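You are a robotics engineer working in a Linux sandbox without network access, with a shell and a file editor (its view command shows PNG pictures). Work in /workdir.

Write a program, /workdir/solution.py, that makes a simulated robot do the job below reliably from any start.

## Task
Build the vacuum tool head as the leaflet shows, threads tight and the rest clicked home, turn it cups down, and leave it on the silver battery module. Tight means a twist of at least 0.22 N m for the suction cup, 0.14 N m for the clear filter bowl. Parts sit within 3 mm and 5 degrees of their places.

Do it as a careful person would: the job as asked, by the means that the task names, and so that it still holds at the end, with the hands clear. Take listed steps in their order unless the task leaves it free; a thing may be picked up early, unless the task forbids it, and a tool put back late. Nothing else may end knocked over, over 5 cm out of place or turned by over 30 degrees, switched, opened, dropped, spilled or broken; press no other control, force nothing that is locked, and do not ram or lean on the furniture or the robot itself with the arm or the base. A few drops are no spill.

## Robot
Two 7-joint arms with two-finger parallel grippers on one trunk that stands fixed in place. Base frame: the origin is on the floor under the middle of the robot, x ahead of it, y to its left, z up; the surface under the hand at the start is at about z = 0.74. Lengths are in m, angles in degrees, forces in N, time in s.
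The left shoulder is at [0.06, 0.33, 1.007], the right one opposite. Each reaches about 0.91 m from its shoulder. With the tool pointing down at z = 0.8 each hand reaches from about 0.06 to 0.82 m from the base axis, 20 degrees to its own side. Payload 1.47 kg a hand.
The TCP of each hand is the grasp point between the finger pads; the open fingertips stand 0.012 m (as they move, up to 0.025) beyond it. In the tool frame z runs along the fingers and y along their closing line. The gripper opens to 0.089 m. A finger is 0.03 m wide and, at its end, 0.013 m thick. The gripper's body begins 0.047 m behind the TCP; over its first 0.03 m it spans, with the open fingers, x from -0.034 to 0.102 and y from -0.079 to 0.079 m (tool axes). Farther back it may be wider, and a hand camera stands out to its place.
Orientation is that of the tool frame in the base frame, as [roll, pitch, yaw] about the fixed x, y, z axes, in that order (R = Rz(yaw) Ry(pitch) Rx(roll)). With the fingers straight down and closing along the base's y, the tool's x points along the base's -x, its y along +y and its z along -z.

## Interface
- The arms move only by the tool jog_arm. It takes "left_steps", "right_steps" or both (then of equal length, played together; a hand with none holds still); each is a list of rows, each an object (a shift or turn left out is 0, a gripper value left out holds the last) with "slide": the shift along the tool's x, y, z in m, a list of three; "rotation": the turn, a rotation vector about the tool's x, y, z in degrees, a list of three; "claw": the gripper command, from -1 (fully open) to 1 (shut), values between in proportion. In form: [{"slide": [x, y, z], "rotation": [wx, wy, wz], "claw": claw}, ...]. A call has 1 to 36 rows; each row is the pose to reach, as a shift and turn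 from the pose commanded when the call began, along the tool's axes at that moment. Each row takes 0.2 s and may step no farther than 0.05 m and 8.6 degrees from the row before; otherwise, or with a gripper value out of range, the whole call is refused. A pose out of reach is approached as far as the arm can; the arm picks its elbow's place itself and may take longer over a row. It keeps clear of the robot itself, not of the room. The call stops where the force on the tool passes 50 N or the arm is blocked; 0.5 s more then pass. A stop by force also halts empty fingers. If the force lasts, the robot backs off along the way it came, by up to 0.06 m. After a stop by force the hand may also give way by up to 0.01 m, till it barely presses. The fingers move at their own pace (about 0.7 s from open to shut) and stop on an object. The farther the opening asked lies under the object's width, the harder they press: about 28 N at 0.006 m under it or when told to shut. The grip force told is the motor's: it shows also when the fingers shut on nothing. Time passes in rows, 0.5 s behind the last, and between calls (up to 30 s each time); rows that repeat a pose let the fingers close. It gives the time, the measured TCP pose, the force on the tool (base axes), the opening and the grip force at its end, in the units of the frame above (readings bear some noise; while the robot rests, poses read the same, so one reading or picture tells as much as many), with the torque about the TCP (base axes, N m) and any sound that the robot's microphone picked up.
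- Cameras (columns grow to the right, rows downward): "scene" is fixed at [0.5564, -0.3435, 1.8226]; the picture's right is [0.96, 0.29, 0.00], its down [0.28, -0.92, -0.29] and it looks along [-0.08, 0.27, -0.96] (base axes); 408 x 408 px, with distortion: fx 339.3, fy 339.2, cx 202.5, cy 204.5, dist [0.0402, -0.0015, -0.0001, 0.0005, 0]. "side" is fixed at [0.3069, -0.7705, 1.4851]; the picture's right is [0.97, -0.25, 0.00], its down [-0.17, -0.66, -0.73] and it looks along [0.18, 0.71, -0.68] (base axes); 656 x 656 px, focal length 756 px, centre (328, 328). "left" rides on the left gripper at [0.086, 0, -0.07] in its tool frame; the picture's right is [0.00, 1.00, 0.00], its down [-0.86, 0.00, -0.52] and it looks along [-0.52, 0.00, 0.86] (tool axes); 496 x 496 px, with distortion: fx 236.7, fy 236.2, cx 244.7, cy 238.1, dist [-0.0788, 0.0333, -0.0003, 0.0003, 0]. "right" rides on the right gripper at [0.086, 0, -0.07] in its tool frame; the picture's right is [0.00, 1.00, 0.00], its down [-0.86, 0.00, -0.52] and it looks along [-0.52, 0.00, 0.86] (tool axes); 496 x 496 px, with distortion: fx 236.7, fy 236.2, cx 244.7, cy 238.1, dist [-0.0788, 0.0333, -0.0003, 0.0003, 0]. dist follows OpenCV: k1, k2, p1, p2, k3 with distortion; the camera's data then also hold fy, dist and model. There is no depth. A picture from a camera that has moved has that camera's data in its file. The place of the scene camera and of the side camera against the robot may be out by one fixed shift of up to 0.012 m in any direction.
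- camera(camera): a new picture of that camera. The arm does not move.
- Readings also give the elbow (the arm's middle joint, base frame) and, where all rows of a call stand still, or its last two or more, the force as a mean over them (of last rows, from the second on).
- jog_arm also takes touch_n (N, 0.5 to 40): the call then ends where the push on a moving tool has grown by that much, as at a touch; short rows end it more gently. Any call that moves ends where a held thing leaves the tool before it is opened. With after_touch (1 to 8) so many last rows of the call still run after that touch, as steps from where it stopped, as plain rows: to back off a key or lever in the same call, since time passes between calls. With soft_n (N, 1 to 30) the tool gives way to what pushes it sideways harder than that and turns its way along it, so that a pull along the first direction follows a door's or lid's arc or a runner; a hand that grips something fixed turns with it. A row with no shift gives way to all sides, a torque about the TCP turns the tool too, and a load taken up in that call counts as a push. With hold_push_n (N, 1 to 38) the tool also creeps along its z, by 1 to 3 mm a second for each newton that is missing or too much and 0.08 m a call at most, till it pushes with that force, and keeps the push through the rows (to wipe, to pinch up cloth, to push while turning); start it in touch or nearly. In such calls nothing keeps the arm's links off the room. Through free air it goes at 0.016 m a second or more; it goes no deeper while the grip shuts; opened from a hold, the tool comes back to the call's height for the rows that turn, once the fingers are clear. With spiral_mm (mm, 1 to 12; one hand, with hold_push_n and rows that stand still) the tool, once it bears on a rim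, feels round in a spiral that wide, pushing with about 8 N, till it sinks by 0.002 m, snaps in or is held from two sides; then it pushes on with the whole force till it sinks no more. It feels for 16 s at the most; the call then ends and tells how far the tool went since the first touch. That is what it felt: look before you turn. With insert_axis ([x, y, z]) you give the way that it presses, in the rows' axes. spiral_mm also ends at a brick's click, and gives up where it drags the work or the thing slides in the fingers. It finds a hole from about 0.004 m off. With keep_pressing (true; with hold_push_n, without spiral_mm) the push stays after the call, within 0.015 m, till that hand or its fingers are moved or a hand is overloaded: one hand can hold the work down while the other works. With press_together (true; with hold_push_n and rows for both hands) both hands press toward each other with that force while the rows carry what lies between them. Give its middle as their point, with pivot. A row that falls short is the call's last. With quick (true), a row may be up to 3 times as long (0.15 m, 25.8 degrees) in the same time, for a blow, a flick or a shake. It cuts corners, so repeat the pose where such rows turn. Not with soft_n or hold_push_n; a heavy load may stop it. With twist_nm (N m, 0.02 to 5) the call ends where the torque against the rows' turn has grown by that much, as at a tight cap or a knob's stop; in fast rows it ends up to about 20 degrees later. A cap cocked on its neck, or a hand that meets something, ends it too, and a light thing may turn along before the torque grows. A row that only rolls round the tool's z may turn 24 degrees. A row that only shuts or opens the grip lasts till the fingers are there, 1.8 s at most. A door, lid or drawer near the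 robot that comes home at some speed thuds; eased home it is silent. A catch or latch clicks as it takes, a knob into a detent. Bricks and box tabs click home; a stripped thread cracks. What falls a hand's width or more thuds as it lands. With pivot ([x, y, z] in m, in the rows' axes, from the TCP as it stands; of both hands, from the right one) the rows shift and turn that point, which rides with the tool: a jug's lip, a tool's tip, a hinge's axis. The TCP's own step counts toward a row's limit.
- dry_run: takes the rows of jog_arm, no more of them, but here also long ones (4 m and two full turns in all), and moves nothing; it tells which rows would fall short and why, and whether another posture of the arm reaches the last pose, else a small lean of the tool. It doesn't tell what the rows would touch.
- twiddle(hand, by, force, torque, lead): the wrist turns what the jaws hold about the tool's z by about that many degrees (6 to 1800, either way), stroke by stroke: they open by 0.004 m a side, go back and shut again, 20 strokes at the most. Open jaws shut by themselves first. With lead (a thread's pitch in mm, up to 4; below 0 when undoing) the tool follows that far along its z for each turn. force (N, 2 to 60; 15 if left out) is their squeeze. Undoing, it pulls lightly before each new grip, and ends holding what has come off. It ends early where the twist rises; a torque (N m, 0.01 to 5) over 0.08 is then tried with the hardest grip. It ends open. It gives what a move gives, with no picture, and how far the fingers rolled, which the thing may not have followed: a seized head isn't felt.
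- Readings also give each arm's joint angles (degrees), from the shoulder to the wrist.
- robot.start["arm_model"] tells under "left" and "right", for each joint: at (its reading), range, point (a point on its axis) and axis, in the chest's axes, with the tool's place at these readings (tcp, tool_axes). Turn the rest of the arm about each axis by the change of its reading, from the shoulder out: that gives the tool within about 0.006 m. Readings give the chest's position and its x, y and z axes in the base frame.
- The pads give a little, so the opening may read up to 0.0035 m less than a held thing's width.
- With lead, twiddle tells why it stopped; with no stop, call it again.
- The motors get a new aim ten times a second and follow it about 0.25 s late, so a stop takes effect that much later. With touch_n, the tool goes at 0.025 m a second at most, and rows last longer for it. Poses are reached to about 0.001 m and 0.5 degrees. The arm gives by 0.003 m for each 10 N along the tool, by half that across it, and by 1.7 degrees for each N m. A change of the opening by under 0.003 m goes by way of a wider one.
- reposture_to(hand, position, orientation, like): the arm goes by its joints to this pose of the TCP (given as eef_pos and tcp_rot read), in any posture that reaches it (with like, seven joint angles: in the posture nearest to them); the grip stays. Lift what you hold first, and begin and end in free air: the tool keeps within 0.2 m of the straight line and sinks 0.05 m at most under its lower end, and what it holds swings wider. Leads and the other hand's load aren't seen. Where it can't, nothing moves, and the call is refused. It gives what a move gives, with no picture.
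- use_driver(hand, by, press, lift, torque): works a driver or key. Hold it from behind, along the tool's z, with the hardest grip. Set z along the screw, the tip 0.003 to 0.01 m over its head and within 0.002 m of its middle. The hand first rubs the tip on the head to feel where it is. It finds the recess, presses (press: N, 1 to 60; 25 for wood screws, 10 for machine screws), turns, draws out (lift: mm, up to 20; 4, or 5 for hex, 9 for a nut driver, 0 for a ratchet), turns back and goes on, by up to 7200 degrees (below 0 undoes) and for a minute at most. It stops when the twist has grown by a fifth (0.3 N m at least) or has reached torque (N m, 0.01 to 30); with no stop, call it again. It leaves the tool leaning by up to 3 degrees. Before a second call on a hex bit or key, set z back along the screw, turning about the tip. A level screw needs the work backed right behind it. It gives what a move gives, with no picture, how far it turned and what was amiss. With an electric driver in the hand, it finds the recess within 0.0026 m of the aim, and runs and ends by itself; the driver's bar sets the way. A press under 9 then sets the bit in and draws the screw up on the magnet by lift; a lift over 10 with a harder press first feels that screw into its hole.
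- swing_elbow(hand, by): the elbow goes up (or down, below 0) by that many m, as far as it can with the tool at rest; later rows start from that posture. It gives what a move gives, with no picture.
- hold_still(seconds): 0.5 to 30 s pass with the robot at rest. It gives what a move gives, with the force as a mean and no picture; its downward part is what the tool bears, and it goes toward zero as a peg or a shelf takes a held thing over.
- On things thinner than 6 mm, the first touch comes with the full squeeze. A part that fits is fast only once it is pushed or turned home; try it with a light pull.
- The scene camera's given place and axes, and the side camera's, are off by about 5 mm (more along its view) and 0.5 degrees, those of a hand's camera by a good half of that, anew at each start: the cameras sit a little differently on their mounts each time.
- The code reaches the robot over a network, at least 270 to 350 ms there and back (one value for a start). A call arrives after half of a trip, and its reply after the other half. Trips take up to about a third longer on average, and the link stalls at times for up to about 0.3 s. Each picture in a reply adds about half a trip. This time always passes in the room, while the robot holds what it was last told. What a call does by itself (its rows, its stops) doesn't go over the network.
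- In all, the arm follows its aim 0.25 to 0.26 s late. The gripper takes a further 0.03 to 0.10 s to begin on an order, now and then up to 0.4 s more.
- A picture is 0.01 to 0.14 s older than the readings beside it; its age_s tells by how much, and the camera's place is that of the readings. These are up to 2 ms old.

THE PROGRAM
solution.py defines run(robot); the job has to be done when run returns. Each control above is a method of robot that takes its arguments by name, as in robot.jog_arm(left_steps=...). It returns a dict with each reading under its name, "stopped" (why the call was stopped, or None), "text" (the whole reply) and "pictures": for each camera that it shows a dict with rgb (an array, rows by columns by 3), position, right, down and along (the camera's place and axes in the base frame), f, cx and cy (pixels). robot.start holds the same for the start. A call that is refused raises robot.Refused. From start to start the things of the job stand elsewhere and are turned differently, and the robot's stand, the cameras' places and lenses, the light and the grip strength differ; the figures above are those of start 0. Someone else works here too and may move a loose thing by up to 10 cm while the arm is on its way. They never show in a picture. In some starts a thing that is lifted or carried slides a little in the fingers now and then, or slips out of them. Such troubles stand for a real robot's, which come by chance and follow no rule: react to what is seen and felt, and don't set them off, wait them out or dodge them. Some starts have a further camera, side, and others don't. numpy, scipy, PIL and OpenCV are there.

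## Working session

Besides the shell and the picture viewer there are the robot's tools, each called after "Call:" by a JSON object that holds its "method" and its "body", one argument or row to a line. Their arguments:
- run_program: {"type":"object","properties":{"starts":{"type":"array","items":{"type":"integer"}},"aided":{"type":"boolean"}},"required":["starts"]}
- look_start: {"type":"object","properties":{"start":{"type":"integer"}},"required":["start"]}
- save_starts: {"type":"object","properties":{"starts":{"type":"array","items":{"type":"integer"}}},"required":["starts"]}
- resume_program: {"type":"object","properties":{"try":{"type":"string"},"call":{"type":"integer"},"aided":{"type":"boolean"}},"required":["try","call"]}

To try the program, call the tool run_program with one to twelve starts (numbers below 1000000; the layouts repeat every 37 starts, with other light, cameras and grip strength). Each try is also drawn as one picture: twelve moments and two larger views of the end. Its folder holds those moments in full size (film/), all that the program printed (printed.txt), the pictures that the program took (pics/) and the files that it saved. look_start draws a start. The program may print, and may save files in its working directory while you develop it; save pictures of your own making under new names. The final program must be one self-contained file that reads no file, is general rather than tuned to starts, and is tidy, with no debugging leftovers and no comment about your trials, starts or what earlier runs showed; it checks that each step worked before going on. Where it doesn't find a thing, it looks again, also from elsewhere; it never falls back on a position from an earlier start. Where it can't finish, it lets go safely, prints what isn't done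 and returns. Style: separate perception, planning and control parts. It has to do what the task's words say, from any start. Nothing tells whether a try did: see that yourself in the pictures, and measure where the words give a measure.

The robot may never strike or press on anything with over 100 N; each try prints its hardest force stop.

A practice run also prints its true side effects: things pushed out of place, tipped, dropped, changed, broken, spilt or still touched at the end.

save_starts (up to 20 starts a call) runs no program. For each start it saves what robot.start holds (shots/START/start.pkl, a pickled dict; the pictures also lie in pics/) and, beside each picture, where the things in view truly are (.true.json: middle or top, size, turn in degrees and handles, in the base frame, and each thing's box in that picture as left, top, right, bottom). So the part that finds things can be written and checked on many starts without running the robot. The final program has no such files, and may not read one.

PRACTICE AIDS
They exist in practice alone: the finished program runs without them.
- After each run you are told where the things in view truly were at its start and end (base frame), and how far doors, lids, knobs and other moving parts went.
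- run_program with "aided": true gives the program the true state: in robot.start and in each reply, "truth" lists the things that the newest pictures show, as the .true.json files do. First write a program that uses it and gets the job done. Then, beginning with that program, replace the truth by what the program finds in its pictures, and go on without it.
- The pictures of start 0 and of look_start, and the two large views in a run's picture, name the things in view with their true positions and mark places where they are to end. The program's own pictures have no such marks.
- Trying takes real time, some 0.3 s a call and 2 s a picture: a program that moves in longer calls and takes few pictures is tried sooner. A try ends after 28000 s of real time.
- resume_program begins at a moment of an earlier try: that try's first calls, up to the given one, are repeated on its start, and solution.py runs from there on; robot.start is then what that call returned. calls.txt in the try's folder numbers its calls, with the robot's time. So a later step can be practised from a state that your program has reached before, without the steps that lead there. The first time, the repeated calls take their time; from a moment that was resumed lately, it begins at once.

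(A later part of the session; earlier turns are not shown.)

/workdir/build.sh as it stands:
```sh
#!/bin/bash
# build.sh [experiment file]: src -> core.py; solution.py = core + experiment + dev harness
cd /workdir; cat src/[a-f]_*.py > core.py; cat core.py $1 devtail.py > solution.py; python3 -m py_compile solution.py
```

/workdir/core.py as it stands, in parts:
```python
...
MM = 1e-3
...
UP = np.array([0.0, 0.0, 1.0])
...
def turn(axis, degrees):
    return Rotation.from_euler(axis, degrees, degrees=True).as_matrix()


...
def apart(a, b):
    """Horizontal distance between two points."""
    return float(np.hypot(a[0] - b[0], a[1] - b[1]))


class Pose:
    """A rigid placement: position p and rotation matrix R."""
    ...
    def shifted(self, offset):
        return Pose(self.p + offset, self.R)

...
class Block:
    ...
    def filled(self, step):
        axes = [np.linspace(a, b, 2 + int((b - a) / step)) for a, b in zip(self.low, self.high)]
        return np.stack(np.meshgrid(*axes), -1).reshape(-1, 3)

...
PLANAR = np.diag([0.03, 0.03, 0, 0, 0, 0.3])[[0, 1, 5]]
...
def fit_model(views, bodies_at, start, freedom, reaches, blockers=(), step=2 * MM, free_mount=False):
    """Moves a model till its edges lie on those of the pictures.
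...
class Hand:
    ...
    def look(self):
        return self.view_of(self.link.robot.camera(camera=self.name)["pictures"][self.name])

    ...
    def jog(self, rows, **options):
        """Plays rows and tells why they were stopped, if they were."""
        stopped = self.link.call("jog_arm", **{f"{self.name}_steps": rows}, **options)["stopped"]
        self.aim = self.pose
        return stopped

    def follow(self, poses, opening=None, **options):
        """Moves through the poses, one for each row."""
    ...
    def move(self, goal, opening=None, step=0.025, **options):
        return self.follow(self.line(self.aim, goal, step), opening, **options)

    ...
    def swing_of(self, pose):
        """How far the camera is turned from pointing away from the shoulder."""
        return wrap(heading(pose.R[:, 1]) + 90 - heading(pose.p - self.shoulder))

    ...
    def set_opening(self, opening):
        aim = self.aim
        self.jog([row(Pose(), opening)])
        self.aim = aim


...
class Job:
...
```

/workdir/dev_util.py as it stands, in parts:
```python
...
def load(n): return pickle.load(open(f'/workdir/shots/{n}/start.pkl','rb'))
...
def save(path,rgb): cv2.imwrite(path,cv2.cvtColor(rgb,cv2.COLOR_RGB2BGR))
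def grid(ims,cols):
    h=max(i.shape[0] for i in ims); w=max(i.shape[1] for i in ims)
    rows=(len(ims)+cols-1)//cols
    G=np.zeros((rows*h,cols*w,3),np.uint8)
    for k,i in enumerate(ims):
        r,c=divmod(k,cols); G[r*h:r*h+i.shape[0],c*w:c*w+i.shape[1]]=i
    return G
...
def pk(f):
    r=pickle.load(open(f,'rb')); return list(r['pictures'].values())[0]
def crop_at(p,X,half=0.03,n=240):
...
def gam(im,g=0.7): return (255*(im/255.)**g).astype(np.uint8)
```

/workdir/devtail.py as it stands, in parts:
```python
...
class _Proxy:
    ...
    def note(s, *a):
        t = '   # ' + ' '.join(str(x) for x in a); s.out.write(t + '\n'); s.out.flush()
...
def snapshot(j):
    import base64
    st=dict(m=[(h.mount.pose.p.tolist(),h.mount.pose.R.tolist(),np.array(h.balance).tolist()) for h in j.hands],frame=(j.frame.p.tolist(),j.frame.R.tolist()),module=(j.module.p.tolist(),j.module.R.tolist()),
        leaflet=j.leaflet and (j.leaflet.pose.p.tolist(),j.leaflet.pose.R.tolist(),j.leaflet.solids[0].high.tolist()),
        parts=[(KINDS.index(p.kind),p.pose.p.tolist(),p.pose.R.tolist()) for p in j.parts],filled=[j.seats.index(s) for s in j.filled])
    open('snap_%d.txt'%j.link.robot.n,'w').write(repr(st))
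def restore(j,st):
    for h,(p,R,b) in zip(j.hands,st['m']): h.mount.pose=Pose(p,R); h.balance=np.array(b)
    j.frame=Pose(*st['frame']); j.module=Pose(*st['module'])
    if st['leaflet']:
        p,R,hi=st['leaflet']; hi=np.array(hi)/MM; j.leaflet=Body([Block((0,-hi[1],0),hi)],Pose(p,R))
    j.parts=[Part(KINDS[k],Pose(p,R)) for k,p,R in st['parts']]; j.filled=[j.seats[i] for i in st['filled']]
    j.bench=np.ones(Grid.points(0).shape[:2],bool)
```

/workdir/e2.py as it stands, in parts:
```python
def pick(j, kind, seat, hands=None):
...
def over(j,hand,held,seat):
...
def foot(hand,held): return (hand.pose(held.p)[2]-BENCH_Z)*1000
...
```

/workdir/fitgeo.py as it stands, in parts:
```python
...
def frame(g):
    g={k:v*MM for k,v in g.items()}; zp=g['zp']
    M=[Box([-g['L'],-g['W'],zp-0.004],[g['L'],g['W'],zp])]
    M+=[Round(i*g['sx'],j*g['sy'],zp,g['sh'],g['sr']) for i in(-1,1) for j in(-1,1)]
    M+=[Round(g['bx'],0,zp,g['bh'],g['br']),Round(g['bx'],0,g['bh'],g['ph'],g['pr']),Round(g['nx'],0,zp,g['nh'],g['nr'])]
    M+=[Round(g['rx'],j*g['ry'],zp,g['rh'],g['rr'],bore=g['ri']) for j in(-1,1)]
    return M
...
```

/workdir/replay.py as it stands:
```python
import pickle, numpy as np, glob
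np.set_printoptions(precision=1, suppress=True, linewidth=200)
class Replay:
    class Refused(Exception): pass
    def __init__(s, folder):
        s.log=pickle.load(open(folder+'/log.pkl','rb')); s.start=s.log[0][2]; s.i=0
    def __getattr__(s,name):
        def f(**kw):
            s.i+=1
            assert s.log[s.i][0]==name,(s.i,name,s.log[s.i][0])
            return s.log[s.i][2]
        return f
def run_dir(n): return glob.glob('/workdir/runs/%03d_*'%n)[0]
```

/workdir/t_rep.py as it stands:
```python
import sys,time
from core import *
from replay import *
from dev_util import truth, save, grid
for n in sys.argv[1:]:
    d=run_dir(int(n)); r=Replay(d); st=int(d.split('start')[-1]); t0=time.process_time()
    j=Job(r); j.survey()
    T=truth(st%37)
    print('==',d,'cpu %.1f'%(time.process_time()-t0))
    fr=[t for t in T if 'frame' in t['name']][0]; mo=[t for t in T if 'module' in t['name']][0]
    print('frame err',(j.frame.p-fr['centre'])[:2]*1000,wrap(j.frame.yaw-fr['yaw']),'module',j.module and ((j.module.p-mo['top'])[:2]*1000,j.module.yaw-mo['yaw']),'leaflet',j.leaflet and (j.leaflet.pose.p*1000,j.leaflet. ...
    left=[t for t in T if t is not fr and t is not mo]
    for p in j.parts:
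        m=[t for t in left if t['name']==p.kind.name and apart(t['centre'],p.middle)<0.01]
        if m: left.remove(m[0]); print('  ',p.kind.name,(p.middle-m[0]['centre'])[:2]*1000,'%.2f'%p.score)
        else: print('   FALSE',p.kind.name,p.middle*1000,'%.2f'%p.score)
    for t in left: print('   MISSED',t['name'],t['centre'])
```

```bash
cd /workdir && tail -n +32 runs/011_start0/trace.txt | cut -c1-420; ls runs/011_start0
```

```text
   # PICK white filter left [ 0.62 -0.05  0.74] room 0.036221455322601355 yaw -34.196492968258084
32 l jog_arm experiment>pick>travel  t=72 p[622.6 -52.7 920.4] r[-179.7, -0.1, -34.4] F[-0.1  0.4 -0.3] T[-0.02, -0.01, 0.01] o34.3 g0 
33 l jog_arm experiment>pick>travel  t=74 p[622.5 -51.8 821.5] r[-179.7, 0.0, -34.3] F[ 0.5 -0.6  1.1] T[-0.03, -0.02, 0.01] o34.3 g0 
34 l camera experiment>pick>look 
   # seen [-0.4 -0.   0. ] 0.7222222222222222
35 l jog_arm experiment>pick {'touch_n': 5} t=78 p[622.5 -52.6 771.2] r[-179.7, 0.0, -34.4] F[ 0.8 -0.5 -0.1] T[0.01, -0.01, 0.0] o34.3 g0 
36 l jog_arm experiment>pick>set_opening  t=79 p[622.5 -52.4 770.7] r[179.9, 0.3, -34.3] F[ 0.  -0.2  0.1] T[-0.01, 0.03, 0.0] o17.5 g28 
   # held [ 0.    0.17 30.7 ]
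   # SEAT room 0.008939391252625334 yaw -37.01338748966692
37 l jog_arm experiment>over>travel  t=82 p[490.    6.8 919.6] r[-179.9, 0.1, -36.8] F[ 1.1 -0.3 -0.5] T[0.0, 0.01, 0.0] o17.5 g28 
38 l jog_arm experiment>over>travel  t=84 p[488.7   5.9 833.6] r[-179.9, 0.1, -36.8] F[ 0.7 -0.7  0.4] T[0.04, -0.03, -0.03] o17.5 g28 
39 l camera experiment>over>look 
   # frame moved [ 0.07 -0.21  0.    0.    0.    0.65] 0.8650599718093872 577
   # in hand [ 0.52  0.03 -0.4 ] 0.8213092088699341 56
40 l jog_arm experiment>over>settle  t=86 p[489.2   5.8 821.8] r[179.8, 0.1, -37.2] F[ 0.   0.7 -0.2] T[-0.01, -0.01, 0.04] o17.5 g28 
41 l jog_arm experiment>move {'touch_n': 4} t=87 p[489.2   5.7 816.6] r[179.8, 0.1, -37.2] F[-0.4  0.   0.5] T[0.06, 0.01, -0.02] o17.5 g28 stopped in row 4 (left hand): the force on the tool changed by as much as was asked; the commanded pose now lies on the row's line, as far along as the tool got
   # foot 45.89947936937722
42 l camera experiment>look 
43 l jog_arm experiment>set_opening  t=89 p[489.3   5.6 816.8] r[179.8, 0.0, -37.2] F[-0.3  0.3  0. ] T[0.0, 0.02, -0.05] o31.7 g0 
44 l jog_arm experiment>move  t=90 p[488.9   7.1 866.5] r[179.8, 0.0, -37.2] F[ 0.3 -0.2 -0.3] T[0.01, 0.01, 0.03] o31.7 g0 
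45 l camera experiment>look 
   # PICK clear filter bowl left [0.4  0.09 0.74] room 0.01419756756465991 yaw -55.424135855288114
46 l jog_arm experiment>pick>travel  t=94 p[401.5  86.3 920.4] r[179.9, -0.3, -55.3] F[ 0.  -0.2  0. ] T[0.02, 0.0, -0.02] o47.7 g0 
47 l jog_arm experiment>pick>travel  t=96 p[400.5  87.7 828.4] r[-179.9, 0.2, -55.3] F[-0.3  0.7 -0.1] T[0.04, -0.01, -0.01] o47.7 g0 
48 l camera experiment>pick>look 
   # seen [ 0.07 -0.25  0.  ] 0.8741194323641636
49 l jog_arm experiment>pick {'touch_n': 5} t=99 p[399.5  86.7 778.4] r[-179.9, 0.1, -55.4] F[-0.8  0.4  0.5] T[-0.05, -0.01, -0.02] o47.7 g0 
50 l jog_arm experiment>pick>set_opening  t=101 p[399.6  86.9 778.6] r[-179.9, 0.1, -55.3] F[0.1 0.1 0.3] T[-0.01, -0.03, -0.02] o32.1 g28 
   # held [ 0.21 -1.   38.6 ]
   # SEAT room 0.009632705170674117 yaw 2.958499350976041
51 l jog_arm experiment>over>travel  t=104 p[488.4   5.8 920.2] r[179.8, -0.1, 2.7] F[ 0.3 -0.6  0.1] T[0.0, 0.01, -0.02] o32.1 g28 
52 l jog_arm experiment>over>travel  t=106 p[489.3   6.2 838.7] r[-179.8, 0.0, 3.2] F[ 0.3  1.1 -0.9] T[0.0, 0.02, 0.02] o32.1 g28 
53 l camera experiment>over>look 
   # frame moved [-0.12  0.03  0.    0.    0.   -0.66] 0.8765577077865601 541
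   # in hand [ 0.32 -0.12 -0.72] 0.6619449853897095 173
54 l jog_arm experiment>over>settle  t=109 p[489.1   6.5 816.5] r[179.8, 0.0, 3.1] F[ 0.3 -0.4 -0.7] T[0.0, 0.01, 0.04] o32.1 g28 
55 l jog_arm experiment>move {'touch_n': 4} t=110 p[489.3   6.  810.3] r[180.0, 0.0, 3.1] F[ 0.7 -0.9 -0.6] T[0.15, 0.02, -0.02] o31.3 g27 stopped in row 5 (left hand): the force on the tool changed by as much as was asked; the commanded pose now lies on the row's line, as far along as the tool got
   # foot 31.69850816422104
56 l camera experiment>look 
57 l twiddle experiment {'by': 720, 'force': 15, 'torque': 0.05, 'lead': 2} t=165 p[487.4   7.2 808.7] r[179.6, -0.2, -176.5] F[ 0.1  0.1 -0.1] T[0.04, 0.02, -0.01] o47.5 g0 fingers rolled: 720.0 | strokes: 7
   # foot 30.100429061680867
58 l camera experiment>look 
59 l jog_arm experiment>set_opening  t=168 p[487.4   7.2 808.7] r[179.6, -0.2, -176.5] F[-0.1  0.1 -0.1] T[0.01, 0.04, 0.02] o45.5 g0 
60 l jog_arm experiment>move  t=169 p[486.7   8.1 858.7] r[179.6, -0.1, -176.5] F[ 0.2 -0.7 -0.1] T[0.02, 0.0, 0.0] o45.5 g0 
61 l camera experiment>look 
calls.txt
film
film.png
log.pkl
pics
printed.txt
snap_31.txt
snap_56.txt
snap_61.txt
solution.py
trace.txt
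```

```bash
cd /workdir && cat > t_pics.py <<'E'
import pickle,sys
from dev_util import *
from replay import run_dir
# usage: run n1 n2 ...  (call numbers) ; crops around the fingers
L=[x for x in pickle.load(open(run_dir(int(sys.argv[1]))+'/log.pkl','rb')) if x[0]!='dry_run']
full='full' in sys.argv
ims=[]
for n in [a for a in sys.argv[2:] if a.isdigit()]:
    im=list(L[int(n)][2]['pictures'].values())[0]['rgb']
    im=im.copy() if full else cv2.resize(im[130:370,125:365],None,fx=2,fy=2,interpolation=cv2.INTER_CUBIC)
    im=gam(im,0.8); cv2.putText(im,n,(5,20),0,.7,(255,255,0),2); ims.append(im)
save('v/a.png',grid(ims,min(3,len(ims))))
E
python3 t_pics.py 11 39 42 45 56 58 61; python3 - <<'E'
import pickle
L=pickle.load(open('/workdir/runs/011_start0/log.pkl','rb'))
print(L[57][2]['text']); print([k for k in L[57][2]])
E
```

```text
clock: 165.4
left_eef_pos: [0.4874, 0.0072, 0.8087]
left_tcp_rot: [179.6, -0.2, -176.5]
left_wrist_force: [0.0, -0.4, 1.5]
left_mean force: [0.09, 0.1, -0.13]
left_wrist_torque: [0.04, 0.02, -0.01]
left_opening: 0.0475
left_grip_force: 0.1
left_joint angles: [-3.2, 33.1, 44.6, 110.6, -30.7, 49.2, -118.7]
left_elbow: [0.2555, 0.3051, 1.2337]
right_eef_pos: [0.3299, -0.4803, 1.0505]
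right_tcp_rot: [-179.7, 0.0, -29.9]
right_wrist_force: [-0.4, 0.0, 0.2]
right_mean force: [-0.08, -0.01, -0.08]
right_wrist_torque: [0.02, -0.03, -0.01]
right_opening: 0.0887
right_grip_force: 0.1
right_joint angles: [-34.3, -33.6, 3.7, 133.4, 2.4, 80.1, -1.7]
right_elbow: [-0.0367, -0.2607, 1.2762]
chest position: [-0.0001, -0.0001, 1.007]
chest axes: [[1.0, 0.0, 0.0], [0.0, 1.0, 0.0], [0.0, 0.0, 1.0]]
fingers rolled: 720.0
strokes: 7
['stopped', 'text', 'clock', 'left_eef_pos', 'left_tcp_rot', 'left_wrist_force', 'left_mean force', 'left_wrist_torque', 'left_opening', 'left_grip_force', 'left_joint angles', 'left_elbow', 'right_eef_pos', 'right_tcp_rot', 'right_wrist_force', 'right_mean force', 'right_wrist_torque', 'right_opening', 'right_grip_force', 'right_joint angles', 'right_elbow', 'chest position', 'chest axes', 'fingers rolled', 'strokes', 'truth', 'pictures']
```

View /workdir/v/a.png

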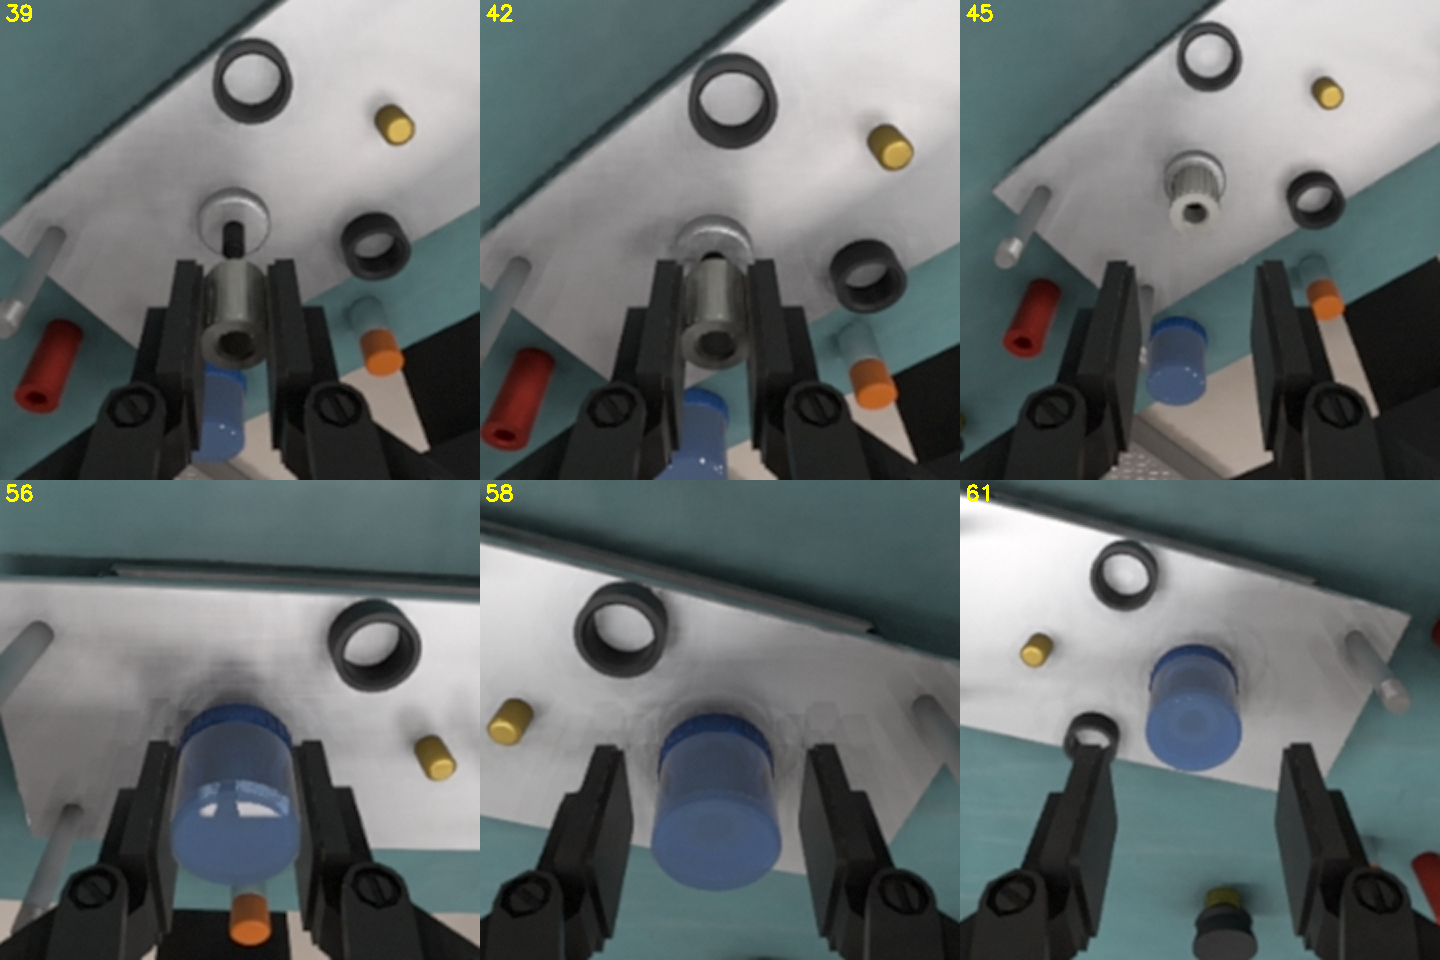

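```bash
cd /workdir && cat >> devtail.py <<'E'
def tr(robot,*names,near=None):
    r=robot.log[-1][2]; out=[]
    for t in r.get('truth',[]):
        if any(n in t['name'] for n in names) and (near is None or apart(t.get('centre',t.get('top')),near)<0.13): out.append('%s %s y%s t%s %s'%(t['name'].split()[-1],t.get('centre'),t['yaw'],t.get('tilt'),t.get('foot_top_z')))
    note(*out)
E
cat > mk.sh <<'E'
#!/bin/bash
# mk.sh snapshotfile expfile : experiment with ST = snapshot, plus e2 helpers
cd /workdir; (sed '/^def experiment/,$d' e2.py; echo "ST=$(cat $1)"; cat $2) > _e.py; ./build.sh _e.py
E
chmod +x mk.sh; cat > e3.py <<'E'
def roll(hand,deg,step=12,lead=1.5,**o):
    n=max(1,int(round(abs(deg)/step)))
    return hand.jog([{'slide':[0,0,lead*MM*deg*k/n/360],'rotation':[0,0,deg*k/n]} for k in range(1,n+1)],**o)
def experiment(robot):
    j=Job(robot); restore(j,ST); hand=j.left
    for stroke in range(5):
        hand.set_opening(0.044)
        s=hand.swing_of(hand.pose)
        while s<135:
            d=min(170,140-s); roll(hand,-d,24,0); s+=d
        hand.set_opening(0)
        for k in range(4):
            st=roll(hand,70,twist_nm=0.1); tr(robot,'bowl','frame')
            if st: break
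        hand.look(); tr(robot,'bowl','frame')
        if st: break
    for k in range(6):
        roll(hand,6,3); tr(robot,'bowl','frame')
    hand.look(); tr(robot,'bowl','frame')
E
./mk.sh runs/011_start0/snap_56.txt e3.py
```

```text
(no output)
```

Call:
{"method": "resume_program", "body": {
  "try": "runs/011_start0",
  "call": 56,
  "aided": true
}}

```text
start 0: the program crashed; ended at 110 s after 2 calls; force stops 0; side effects: none; picture: runs/012_start0/film.png
truly, at the start (base frame, m): silver battery module top [0.56, -0.35, 0.837], turned -90.0 degrees; tool head frame middle [0.49, -0.02, 0.778], turned -90.0 degrees; red spacer middle [0.631, 0.162, 0.76], turned -143.0 degrees; red spacer middle [0.498, 0.241, 0.76], turned -104.0 degrees; red spacer middle [0.475, 0.125, 0.76], turned 179.0 degrees; red spacer middle [0.678, -0.097, 0.76], turned -131.0 degrees; white filter middle [0.623, -0.053, 0.752], turned 139.0 degrees; suction cup middle [0.437, 0.267, 0.758], turned -175.0 degrees; suction cup middle [0.579, 0.222, 0.758], turned -112.0 degrees; suction cup middle [0.67, 0.036, 0.758], turned -37.0 degrees; suction cup middle [0.469, 0.354, 0.758], turned -162.0 degrees; clear filter bowl middle [0.401, 0.088, 0.759], turned -24.0 degrees; yellow ejector middle [0.574, 0.307, 0.757], turned -49.0 degrees; black silencer middle [0.586, -0.153, 0.752], turned -110.0 degrees; orange tipped sensor middle [0.615, 0.114, 0.758], turned -66.0 degrees; orange tipped sensor middle [0.399, -0.004, 0.758], turned 128.0 degrees
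truly, at the end (base frame, m): silver battery module top [0.56, -0.35, 0.837], turned -90.0 degrees; tool head frame middle [0.49, -0.02, 0.778], turned -90.0 degrees; red spacer middle [0.631, 0.162, 0.76], turned -143.0 degrees; red spacer middle [0.498, 0.241, 0.76], turned -104.0 degrees; red spacer middle [0.475, 0.125, 0.76], turned 179.0 degrees; red spacer middle [0.678, -0.097, 0.76], turned -131.0 degrees; white filter middle [0.49, 0.006, 0.786], turned 134.0 degrees; suction cup middle [0.437, 0.267, 0.758], turned -175.0 degrees; suction cup middle [0.579, 0.222, 0.758], turned -112.0 degrees; suction cup middle [0.67, 0.036, 0.758], turned -37.0 degrees; suction cup middle [0.469, 0.354, 0.758], turned -162.0 degrees; clear filter bowl middle [0.49, 0.006, 0.791], turned 36.0 degrees; yellow ejector middle [0.574, 0.307, 0.757], turned -49.0 degrees; black silencer middle [0.586, -0.153, 0.752], turned -110.0 degrees; orange tipped sensor middle [0.615, 0.114, 0.758], turned -66.0 degrees; orange tipped sensor middle [0.399, -0.004, 0.758], turned 128.0 degrees
cpu 0
Traceback (most recent call last):
  File "solution.py", line 1083, in run
    try: _main(p)
         ~~~~~^^^
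  File "solution.py", line 1043, in experiment
    d=min(170,140-s); roll(hand,-d,24,0); s+=d
                      ~~~~^^^^^^^^^^^^^^
  File "solution.py", line 1036, in roll
    return hand.jog([{'slide':[0,0,lead*MM*deg*k/n/360],'rotation':[0,0,deg*k/n]} for k in range(1,n+1)],**o)
           ~~~~~~~~^^^^^^^^^^^^^^^^^^^^^^^^^^^^^^^^^^^^^^^^^^^^^^^^^^^^^^^^^^^^^^^^^^^^^^^^^^^^^^^^^^^^^^^^^^
  File "solution.py", line 847, in jog
    stopped = self.link.call("jog_arm", **{f"{self.name}_steps": rows}, **options)["stopped"]
              ~~~~~~~~~~~~~~^^^^^^^^^^^^^^^^^^^^^^^^^^^^^^^^^^^^^^^^^^^^^^^^^^^^^^
  File "solution.py", line 802, in call
    self.readings = getattr(self.robot, control)(**arguments)
                    ~~~~~~~~~~~~~~~~~~~~~~~~~~~~^^^^^^^^^^^^^
  File "solution.py", line 1064, in f
    r = getattr(s._r, name)(**kw)
Refused: row 1 steps farther than a row can; nothing moved
```

```bash
cd /workdir && cat runs/012_start0/trace.txt | cut -c1-260; cat runs/011_start0/calls.txt | tail -12
```

```text
1 l jog_arm experiment>set_opening  t=110 p[488.6   6.1 811. ] r[-179.9, -0.1, 3.0] F[ 0.1  0.  -0. ] T[-0.02, 0.0, -0.01] o44.1 g0 
50 100.7 s jog_arm
51 104.5 s jog_arm
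52 106.5 s jog_arm
53 106.9 s camera
54 108.6 s jog_arm
55 110.4 s jog_arm
56 110.7 s camera
57 165.4 s twiddle
58 165.8 s camera
59 167.5 s jog_arm
60 168.9 s jog_arm
61 169.2 s camera
```

```bash
cd /workdir && sed -i 's/n=max(1,int(round(abs(deg)\/step)))/n=int(abs(deg)\/step)+1/' e3.py && ./mk.sh runs/011_start0/snap_56.txt e3.py
```

```text
(no output)
```

Call:
{"method": "resume_program", "body": {
  "try": "runs/011_start0",
  "call": 56,
  "aided": true
}}

```text
start 0: the program ran to its end; ended at 190 s after 49 calls; force stops 0; side effects: th bowl is still touched; picture: runs/013_start0/film.png
truly, at the start (base frame, m): silver battery module top [0.56, -0.35, 0.837], turned -90.0 degrees; tool head frame middle [0.49, -0.02, 0.778], turned -90.0 degrees; red spacer middle [0.631, 0.162, 0.76], turned -143.0 degrees; red spacer middle [0.498, 0.241, 0.76], turned -104.0 degrees; red spacer middle [0.475, 0.125, 0.76], turned 179.0 degrees; red spacer middle [0.678, -0.097, 0.76], turned -131.0 degrees; white filter middle [0.623, -0.053, 0.752], turned 139.0 degrees; suction cup middle [0.437, 0.267, 0.758], turned -175.0 degrees; suction cup middle [0.579, 0.222, 0.758], turned -112.0 degrees; suction cup middle [0.67, 0.036, 0.758], turned -37.0 degrees; suction cup middle [0.469, 0.354, 0.758], turned -162.0 degrees; clear filter bowl middle [0.401, 0.088, 0.759], turned -24.0 degrees; yellow ejector middle [0.574, 0.307, 0.757], turned -49.0 degrees; black silencer middle [0.586, -0.153, 0.752], turned -110.0 degrees; orange tipped sensor middle [0.615, 0.114, 0.758], turned -66.0 degrees; orange tipped sensor middle [0.399, -0.004, 0.758], turned 128.0 degrees
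truly, at the end (base frame, m): silver battery module top [0.56, -0.35, 0.837], turned -90.0 degrees; tool head frame middle [0.485, 0.032, 0.778], turned 95.0 degrees; red spacer middle [0.631, 0.162, 0.76], turned -143.0 degrees; red spacer middle [0.498, 0.241, 0.76], turned -104.0 degrees; red spacer middle [0.534, 0.139, 0.76], turned 175.0 degrees; red spacer middle [0.678, -0.097, 0.76], turned -131.0 degrees; suction cup middle [0.437, 0.267, 0.758], turned -175.0 degrees; suction cup middle [0.579, 0.222, 0.758], turned -112.0 degrees; suction cup middle [0.67, 0.036, 0.758], turned -37.0 degrees; suction cup middle [0.469, 0.354, 0.758], turned -162.0 degrees; clear filter bowl middle [0.488, 0.006, 0.786], turned -128.0 degrees; yellow ejector middle [0.574, 0.307, 0.757], turned -49.0 degrees; black silencer middle [0.586, -0.153, 0.752], turned -110.0 degrees; orange tipped sensor middle [0.615, 0.114, 0.758], turned -66.0 degrees; orange tipped sensor middle [0.407, 0.118, 0.748], turned -160.0 degrees; silver battery module middle [0.56, -0.35, 0.794], turned -90.0 degrees
cpu 1
```

```bash
cd /workdir && cat runs/013_start0/trace.txt | sed 's/experiment>//; s/jog_arm//' | cut -c1-230
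```

```text
1 l  set_opening  t=110 p[488.7   6.2 810.8] r[-179.9, -0.1, 3.0] F[-0.2 -0.3 -0.2] T[0.02, -0.03, 0.0] o44.0 g0 
2 l  roll  t=112 p[488.9   6.5 811. ] r[-179.9, 0.2, 103.1] F[-0.2  0.4  0.4] T[-0.06, 0.05, -0.03] o44.0 g0 
3 l  set_opening  t=113 p[489.1   6.8 810.9] r[-179.9, 0.2, 102.9] F[-0.2 -0.2  0. ] T[0.0, 0.05, 0.0] o32.1 g28 
4 l  roll {'twist_nm': 0.1} t=115 p[488.2   6.1 810.7] r[-179.9, -0.1, 32.8] F[ 0.   0.3 -0.5] T[-0.01, 0.0, 0.06] o32.1 g28 
   # frame [0.488, -0.02, 0.778] y-90.0 t0 [0.74, 0.816] bowl [0.488, 0.006, 0.79] y-35.0 t0 [0.771, 0.809]
5 l  roll {'twist_nm': 0.1} t=117 p[488.4   6.2 810.4] r[-179.8, 0.0, -37.1] F[-0.6 -0.1  0.4] T[0.01, -0.05, 0.0] o32.1 g28 
   # frame [0.488, -0.019, 0.778] y-91.0 t0 [0.74, 0.816] bowl [0.488, 0.007, 0.79] y-105.0 t0 [0.771, 0.809]
6 l  roll {'twist_nm': 0.1} t=119 p[488.8   6.8 810.1] r[-179.9, -0.2, -107.4] F[0.5 1.2 0.3] T[0.03, -0.13, -0.01] o32.1 g28 
   # frame [0.488, -0.019, 0.778] y-92.0 t0 [0.74, 0.816] bowl [0.489, 0.007, 0.79] y-175.0 t0 [0.771, 0.809]
7 l  roll {'twist_nm': 0.1} t=121 p[488.5   6.5 809.8] r[-179.8, -0.2, -177.3] F[-1.4  0.4  0.7] T[0.01, 0.03, 0.05] o32.1 g28 
   # frame [0.488, -0.02, 0.778] y-93.0 t0 [0.74, 0.816] bowl [0.489, 0.006, 0.79] y115.0 t0 [0.771, 0.809]
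8 l camera look 
   # frame [0.488, -0.02, 0.778] y-93.0 t0 [0.74, 0.816] bowl [0.489, 0.006, 0.79] y115.0 t0 [0.771, 0.809]
9 l  set_opening  t=123 p[488.4   6.5 809.8] r[-179.7, -0.1, -177.2] F[-0.2  0.2 -0.2] T[0.02, 0.01, -0.03] o44.1 g0 
10 l  roll  t=125 p[488.7   6.  810.2] r[-179.9, 0.0, -7.0] F[ 0.   0.4 -0.1] T[0.02, -0.01, 0.01] o44.1 g0 
11 l  roll  t=127 p[489.    6.2 809.7] r[-179.8, 0.1, 103.2] F[-0.4  0.   0.4] T[0.02, 0.0, 0.01] o44.1 g0 
12 l  set_opening  t=129 p[489.    6.2 809.6] r[-179.9, 0.1, 103.0] F[ 0.1 -0.2  0.1] T[-0.02, 0.0, 0.01] o32.7 g28 
13 l  roll {'twist_nm': 0.1} t=131 p[488.9   6.2 809.3] r[-179.9, 0.1, 32.9] F[-0.1  0.8  0. ] T[-0.02, 0.0, -0.05] o32.7 g28 
   # frame [0.488, -0.02, 0.778] y-93.0 t0 [0.74, 0.816] bowl [0.489, 0.006, 0.789] y45.0 t0 [0.77, 0.808]
14 l  roll {'twist_nm': 0.1} t=133 p[488.9   6.  809. ] r[-179.9, 0.1, -36.9] F[-0.1  0.5 -0.1] T[-0.01, 0.02, 0.01] o32.7 g27 
   # frame [0.488, -0.02, 0.778] y-93.0 t0 [0.74, 0.816] bowl [0.489, 0.006, 0.789] y-25.0 t0 [0.77, 0.808]
15 l  roll {'twist_nm': 0.1} t=135 p[488.8   6.2 808.7] r[-179.9, 0.1, -107.0] F[ 0.7 -0.2  0.4] T[0.02, 0.01, -0.02] o32.7 g27 
   # frame [0.488, -0.02, 0.778] y-93.0 t0 [0.74, 0.816] bowl [0.489, 0.006, 0.789] y-95.0 t0 [0.77, 0.808]
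16 l  roll {'twist_nm': 0.1} t=137 p[488.6   6.6 808.2] r[-179.9, 0.1, -176.9] F[ 0.1  0.  -0.6] T[-0.02, 0.03, -0.02] o32.7 g28 
   # frame [0.487, -0.019, 0.778] y-93.0 t0 [0.74, 0.816] bowl [0.489, 0.007, 0.788] y-165.0 t0 [0.769, 0.807]
17 l camera look 
   # frame [0.487, -0.019, 0.778] y-93.0 t0 [0.74, 0.816] bowl [0.489, 0.007, 0.788] y-165.0 t0 [0.769, 0.807]
18 l  set_opening  t=138 p[488.6   6.6 808.2] r[-179.9, 0.1, -176.9] F[ 0.  -0.2  0.1] T[0.02, -0.01, -0.01] o43.5 g0 
19 l  roll  t=141 p[489.3   6.2 808. ] r[179.9, 0.2, -6.8] F[0.  0.4 0.3] T[0.01, 0.03, -0.04] o43.5 g0 
20 l  roll  t=143 p[488.5   6.5 807.8] r[180.0, 0.2, 103.1] F[ 0.5  0.7 -0.2] T[-0.02, 0.0, -0.07] o43.5 g0 
21 l  set_opening  t=144 p[488.4   6.3 808.4] r[-179.9, 0.1, 102.8] F[-0.3  1.1  0.9] T[0.02, -0.03, 0.01] o32.9 g28 
22 l  roll {'twist_nm': 0.1} t=146 p[488.3   6.3 808.2] r[-179.9, 0.1, 33.1] F[0.4 0.  0.1] T[-0.01, 0.04, -0.01] o32.9 g28 
   # frame [0.487, -0.02, 0.778] y-93.0 t0 [0.74, 0.816] bowl [0.488, 0.006, 0.788] y125.0 t0 [0.769, 0.807]
23 l  roll {'twist_nm': 0.1} t=148 p[488.1   6.5 807.9] r[-179.9, 0.1, -36.9] F[ 0.5  0.  -0.6] T[0.01, -0.01, -0.03] o32.9 g28 
   # frame [0.487, -0.02, 0.778] y-93.0 t0 [0.74, 0.816] bowl [0.488, 0.006, 0.788] y55.0 t0 [0.769, 0.807]
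24 l  roll {'twist_nm': 0.1} t=150 p[488.2   5.9 807.6] r[-179.9, 0.1, -107.2] F[-0.1  0.1  0.1] T[0.04, 0.0, -0.02] o32.9 g28 
   # frame [0.487, -0.02, 0.778] y-93.0 t0 [0.74, 0.816] bowl [0.488, 0.006, 0.788] y-15.0 t0 [0.768, 0.807]
25 l  roll {'twist_nm': 0.1} t=152 p[488.3   6.3 807.3] r[-179.9, 0.2, -176.9] F[-0.3 -0.8  0.9] T[0.02, 0.01, 0.02] o32.9 g28 
   # frame [0.487, -0.02, 0.778] y-93.0 t0 [0.74, 0.816] bowl [0.488, 0.006, 0.787] y-85.0 t0 [0.768, 0.806]
26 l camera look 
   # frame [0.487, -0.02, 0.778] y-93.0 t0 [0.74, 0.816] bowl [0.488, 0.006, 0.787] y-85.0 t0 [0.768, 0.806]
27 l  set_opening  t=154 p[488.3   6.2 807.3] r[-179.9, 0.2, -177.3] F[ 0.2 -0.1 -0.1] T[-0.01, 0.0, -0.04] o43.7 g0 
28 l  roll  t=156 p[487.7   6.  807.4] r[179.8, 0.1, -6.9] F[0.  0.  0.3] T[-0.01, 0.0, -0.02] o43.7 g0 
29 l  roll  t=158 p[488.9   6.5 807.3] r[-179.9, 0.1, 103.6] F[0.4 0.1 0.7] T[0.02, 0.0, 0.0] o43.7 g0 
30 l  set_opening  t=160 p[488.8   6.1 807.4] r[-179.9, 0.1, 103.3] F[ 0.2 -0.2  0.1] T[-0.01, 0.02, 0.0] o32.5 g28 
31 l  roll {'twist_nm': 0.1} t=162 p[488.5   6.2 807. ] r[-179.9, 0.2, 33.1] F[ 0.1 -0.2  0.4] T[0.16, 0.04, 0.02] o32.5 g28 
   # frame [0.487, -0.02, 0.778] y-93.0 t0 [0.74, 0.816] bowl [0.489, 0.006, 0.787] y-155.0 t0 [0.768, 0.806]
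32 l  roll {'twist_nm': 0.1} t=164 p[489.2   6.8 806.8] r[-179.8, 0.1, -37.0] F[ 0.6 -0.6 -0.8] T[0.02, 0.01, -0.02] o32.5 g28 
   # frame [0.487, -0.019, 0.778] y-94.0 t0 [0.74, 0.816] bowl [0.489, 0.007, 0.787] y135.0 t0 [0.768, 0.806]
33 l  roll {'twist_nm': 0.1} t=166 p[488.5   6.4 806.6] r[-179.8, 0.0, -107.1] F[-0.2  1.8  0.8] T[0.01, 0.06, -0.02] o32.5 g28 
   # frame [0.486, -0.02, 0.778] y-95.0 t0 [0.74, 0.816] bowl [0.488, 0.006, 0.786] y65.0 t0 [0.767, 0.805]
34 l  roll {'twist_nm': 0.1} t=169 p[489.3   5.8 806.5] r[-179.8, 0.1, -176.8] F[-0.8  0.8  2.3] T[-0.14, -0.04, -0.02] o32.5 g28 
   # frame [0.467, -0.008, 0.778] y-147.0 t0 [0.74, 0.816] bowl [0.489, 0.006, 0.786] y-4.0 t0 [0.767, 0.805]
35 l camera look 
   # frame [0.467, -0.008, 0.778] y-147.0 t0 [0.74, 0.816] bowl [0.489, 0.006, 0.786] y-4.0 t0 [0.767, 0.805]
36 l  set_opening  t=170 p[488.6   6.6 805.9] r[-179.8, 0.1, -176.9] F[0.2 0.1 0.3] T[0.01, -0.01, 0.02] o43.2 g0 
37 l  roll  t=173 p[488.4   6.2 806.4] r[-180.0, 0.0, -6.9] F[-1.2  0.4  0. ] T[0.03, 0.0, 0.03] o43.2 g0 
38 l  roll  t=175 p[488.7   6.4 806.3] r[179.9, 0.0, 103.3] F[-0.1 -0.1 -0.1] T[0.02, -0.01, -0.02] o43.2 g0 
39 l  set_opening  t=176 p[488.6   6.1 806.3] r[179.9, 0.0, 103.0] F[ 0.1 -0.   0.4] T[-0.03, 0.04, 0.01] o31.5 g28 
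40 l  roll {'twist_nm': 0.1} t=178 p[488.8   5.8 806.2] r[179.8, 0.0, 33.0] F[0.5 0.1 2. ] T[0.0, 0.03, 0.06] o31.5 g28 
   # frame [0.467, 0.02, 0.778] y147.0 t0 [0.74, 0.816] bowl [0.489, 0.006, 0.786] y-74.0 t0 [0.767, 0.805]
41 l  roll {'twist_nm': 0.1} t=180 p[487.9   6.2 806. ] r[179.8, -0.1, 15.1] F[ 0.5 -0.4  0.5] T[-0.03, -0.01, -0.11] o31.5 g28 stopped in row 2 (left hand): the torque grew by the amount asked; the commanded pose is now the measu
   # frame [0.471, 0.026, 0.778] y130.0 t0 [0.74, 0.816] bowl [0.488, 0.006, 0.786] y-92.0 t0 [0.767, 0.805]
42 l camera look 
   # frame [0.471, 0.026, 0.778] y130.0 t0 [0.74, 0.816] bowl [0.488, 0.006, 0.786] y-92.0 t0 [0.767, 0.805]
43 l  roll  t=182 p[487.9   6.1 806. ] r[179.7, -0.1, 9.3] F[0.  1.4 0.6] T[0.04, 0.01, 0.01] o31.3 g28 
   # frame [0.473, 0.027, 0.778] y124.0 t0 [0.74, 0.816] bowl [0.488, 0.006, 0.786] y-98.0 t0 [0.767, 0.805]
44 l  roll  t=183 p[487.8   6.1 806. ] r[179.8, -0.1, 3.3] F[-0.7 -0.6  0.1] T[0.01, -0.03, 0.1] o31.3 g28 
   # frame [0.475, 0.029, 0.778] y119.0 t0 [0.74, 0.816] bowl [0.487, 0.006, 0.786] y-104.0 t0 [0.767, 0.805]
45 l  roll  t=185 p[488.1   6.3 806. ] r[179.8, -0.1, -2.7] F[0.7 0.8 0.3] T[0.0, -0.01, 0.14] o31.5 g28 
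   # frame [0.478, 0.03, 0.778] y113.0 t0 [0.74, 0.816] bowl [0.488, 0.006, 0.786] y-110.0 t0 [0.767, 0.805]
46 l  roll  t=186 p[488.2   6.5 806.1] r[179.8, -0.1, -8.5] F[-0.5  1.2  1.4] T[0.01, 0.02, 0.11] o31.5 g28 
   # frame [0.48, 0.031, 0.778] y107.0 t0 [0.74, 0.816] bowl [0.488, 0.006, 0.786] y-116.0 t0 [0.767, 0.805]
47 l  roll  t=188 p[488.2   5.4 806. ] r[179.8, 0.0, -14.4] F[-1.9 -0.7 -0.9] T[0.0, 0.0, 0.06] o31.5 g28 
   # frame [0.483, 0.031, 0.778] y101.0 t0 [0.74, 0.816] bowl [0.488, 0.006, 0.786] y-122.0 t0 [0.767, 0.805]
48 l  roll  t=189 p[488.3   5.7 806. ] r[179.8, -0.1, -20.4] F[-0.9 -0.2 -1.2] T[-0.01, -0.01, 0.07] o31.5 g29 
   # frame [0.485, 0.032, 0.778] y95.0 t0 [0.74, 0.816] bowl [0.488, 0.006, 0.786] y-128.0 t0 [0.767, 0.805]
49 l camera look 
   # frame [0.485, 0.032, 0.778] y95.0 t0 [0.74, 0.816] bowl [0.488, 0.006, 0.786] y-128.0 t0 [0.767, 0.805]
```

```bash
cd /workdir
cat > e4.py <<'E'
def extra(hand): return ' '.join(l for l in hand.link.readings['text'].split('\n') if not l.startswith(('clock','left_','right_','chest','stopped in')))
def experiment(robot):
    j=Job(robot); restore(j,ST); j.active=j.left
    j.frame=fit_model([j.left.look()],j.assembly_at,Pose((0.485,-0.018,0.74),turn('z',-102)),PLANAR,(8,6,4,2,1.5)).pose
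    for seat in j.seats[2:8]:
        hand,held=pick(j,seat.kind,seat)
        at=over(j,hand,held,seat)
        hand.move(at(seat.home-4),step=0.002,touch_n=3)
        out=['touch %.1f %s'%(foot(hand,held),extra(hand))]; start=hand.aim
        for k in range(1,25):
            g=start.shifted(-UP*k*MM); hand.follow([g]*3); hand.aim=g
            F=hand.force; out.append('%.1f:%.1f/%.1f %s'%(foot(hand,held),F[2],np.hypot(*F[:2]),extra(hand)))
            if F[2]>16 or foot(hand,held)<seat.home-4: break
        note('PRESS',*out); hand.look(); tr(robot,seat.kind.name,'frame',near=j.frame.p)
        out=[]; start=hand.aim
        for k in range(1,12):
            g=start.shifted(UP*k*MM); hand.follow([g]*3); hand.aim=g
            F=hand.force; out.append('%.1f:%.1f %s'%(foot(hand,held),F[2],extra(hand)))
            if F[2]<-2.5: break
        note('PULL',*out)
        hand.move(hand.aim.shifted(-UP*0.002))
        hand.set_opening(seat.kind.width+0.014); j.filled.append(seat)
        hand.move(hand.aim.shifted(UP*0.05)); hand.look(); tr(robot,seat.kind.name,'frame',near=j.frame.p)
        snapshot(j)
E
./mk.sh runs/011_start0/snap_61.txt e4.py
```

```text
(no output)
```

Call:
{"method": "resume_program", "body": {
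  "try": "runs/011_start0",
  "call": 61,
  "aided": true
}}

```text
start 0: the program ran to its end; ended at 487 s after 238 calls; force stops 1, the hardest at 50 N; side effects: none; picture: runs/014_start0/film.png
truly, at the start (base frame, m): silver battery module top [0.56, -0.35, 0.837], turned -90.0 degrees; tool head frame middle [0.49, -0.02, 0.778], turned -90.0 degrees; red spacer middle [0.631, 0.162, 0.76], turned -143.0 degrees; red spacer middle [0.498, 0.241, 0.76], turned -104.0 degrees; red spacer middle [0.475, 0.125, 0.76], turned 179.0 degrees; red spacer middle [0.678, -0.097, 0.76], turned -131.0 degrees; white filter middle [0.623, -0.053, 0.752], turned 139.0 degrees; suction cup middle [0.437, 0.267, 0.758], turned -175.0 degrees; suction cup middle [0.579, 0.222, 0.758], turned -112.0 degrees; suction cup middle [0.67, 0.036, 0.758], turned -37.0 degrees; suction cup middle [0.469, 0.354, 0.758], turned -162.0 degrees; clear filter bowl middle [0.401, 0.088, 0.759], turned -24.0 degrees; yellow ejector middle [0.574, 0.307, 0.757], turned -49.0 degrees; black silencer middle [0.586, -0.153, 0.752], turned -110.0 degrees; orange tipped sensor middle [0.615, 0.114, 0.758], turned -66.0 degrees; orange tipped sensor middle [0.399, -0.004, 0.758], turned 128.0 degrees
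truly, at the end (base frame, m): silver battery module top [0.56, -0.35, 0.837], turned -90.0 degrees; tool head frame middle [0.492, -0.01, 0.778], turned -81.0 degrees; red spacer middle [0.553, 0.065, 0.75], turned 83.0 degrees; red spacer middle [0.484, 0.059, 0.777], turned -116.0 degrees; red spacer middle [0.475, 0.125, 0.76], turned 179.0 degrees; red spacer middle [0.678, -0.097, 0.76], turned -131.0 degrees; suction cup middle [0.437, 0.267, 0.758], turned -175.0 degrees; suction cup middle [0.579, 0.222, 0.758], turned -112.0 degrees; suction cup middle [0.67, 0.036, 0.758], turned -37.0 degrees; suction cup middle [0.469, 0.354, 0.758], turned -162.0 degrees; clear filter bowl middle [0.488, 0.016, 0.791], turned 27.0 degrees; yellow ejector middle [0.477, -0.038, 0.779], turned -86.0 degrees; black silencer middle [0.478, -0.079, 0.776], turned 39.0 degrees; orange tipped sensor middle [0.527, -0.021, 0.796], turned -54.0 degrees; orange tipped sensor middle [0.46, -0.027, 0.792], turned 120.0 degrees; leaflet middle [0.87, 0.014, 0.873], turned -84.0 degrees
cpu 5
```

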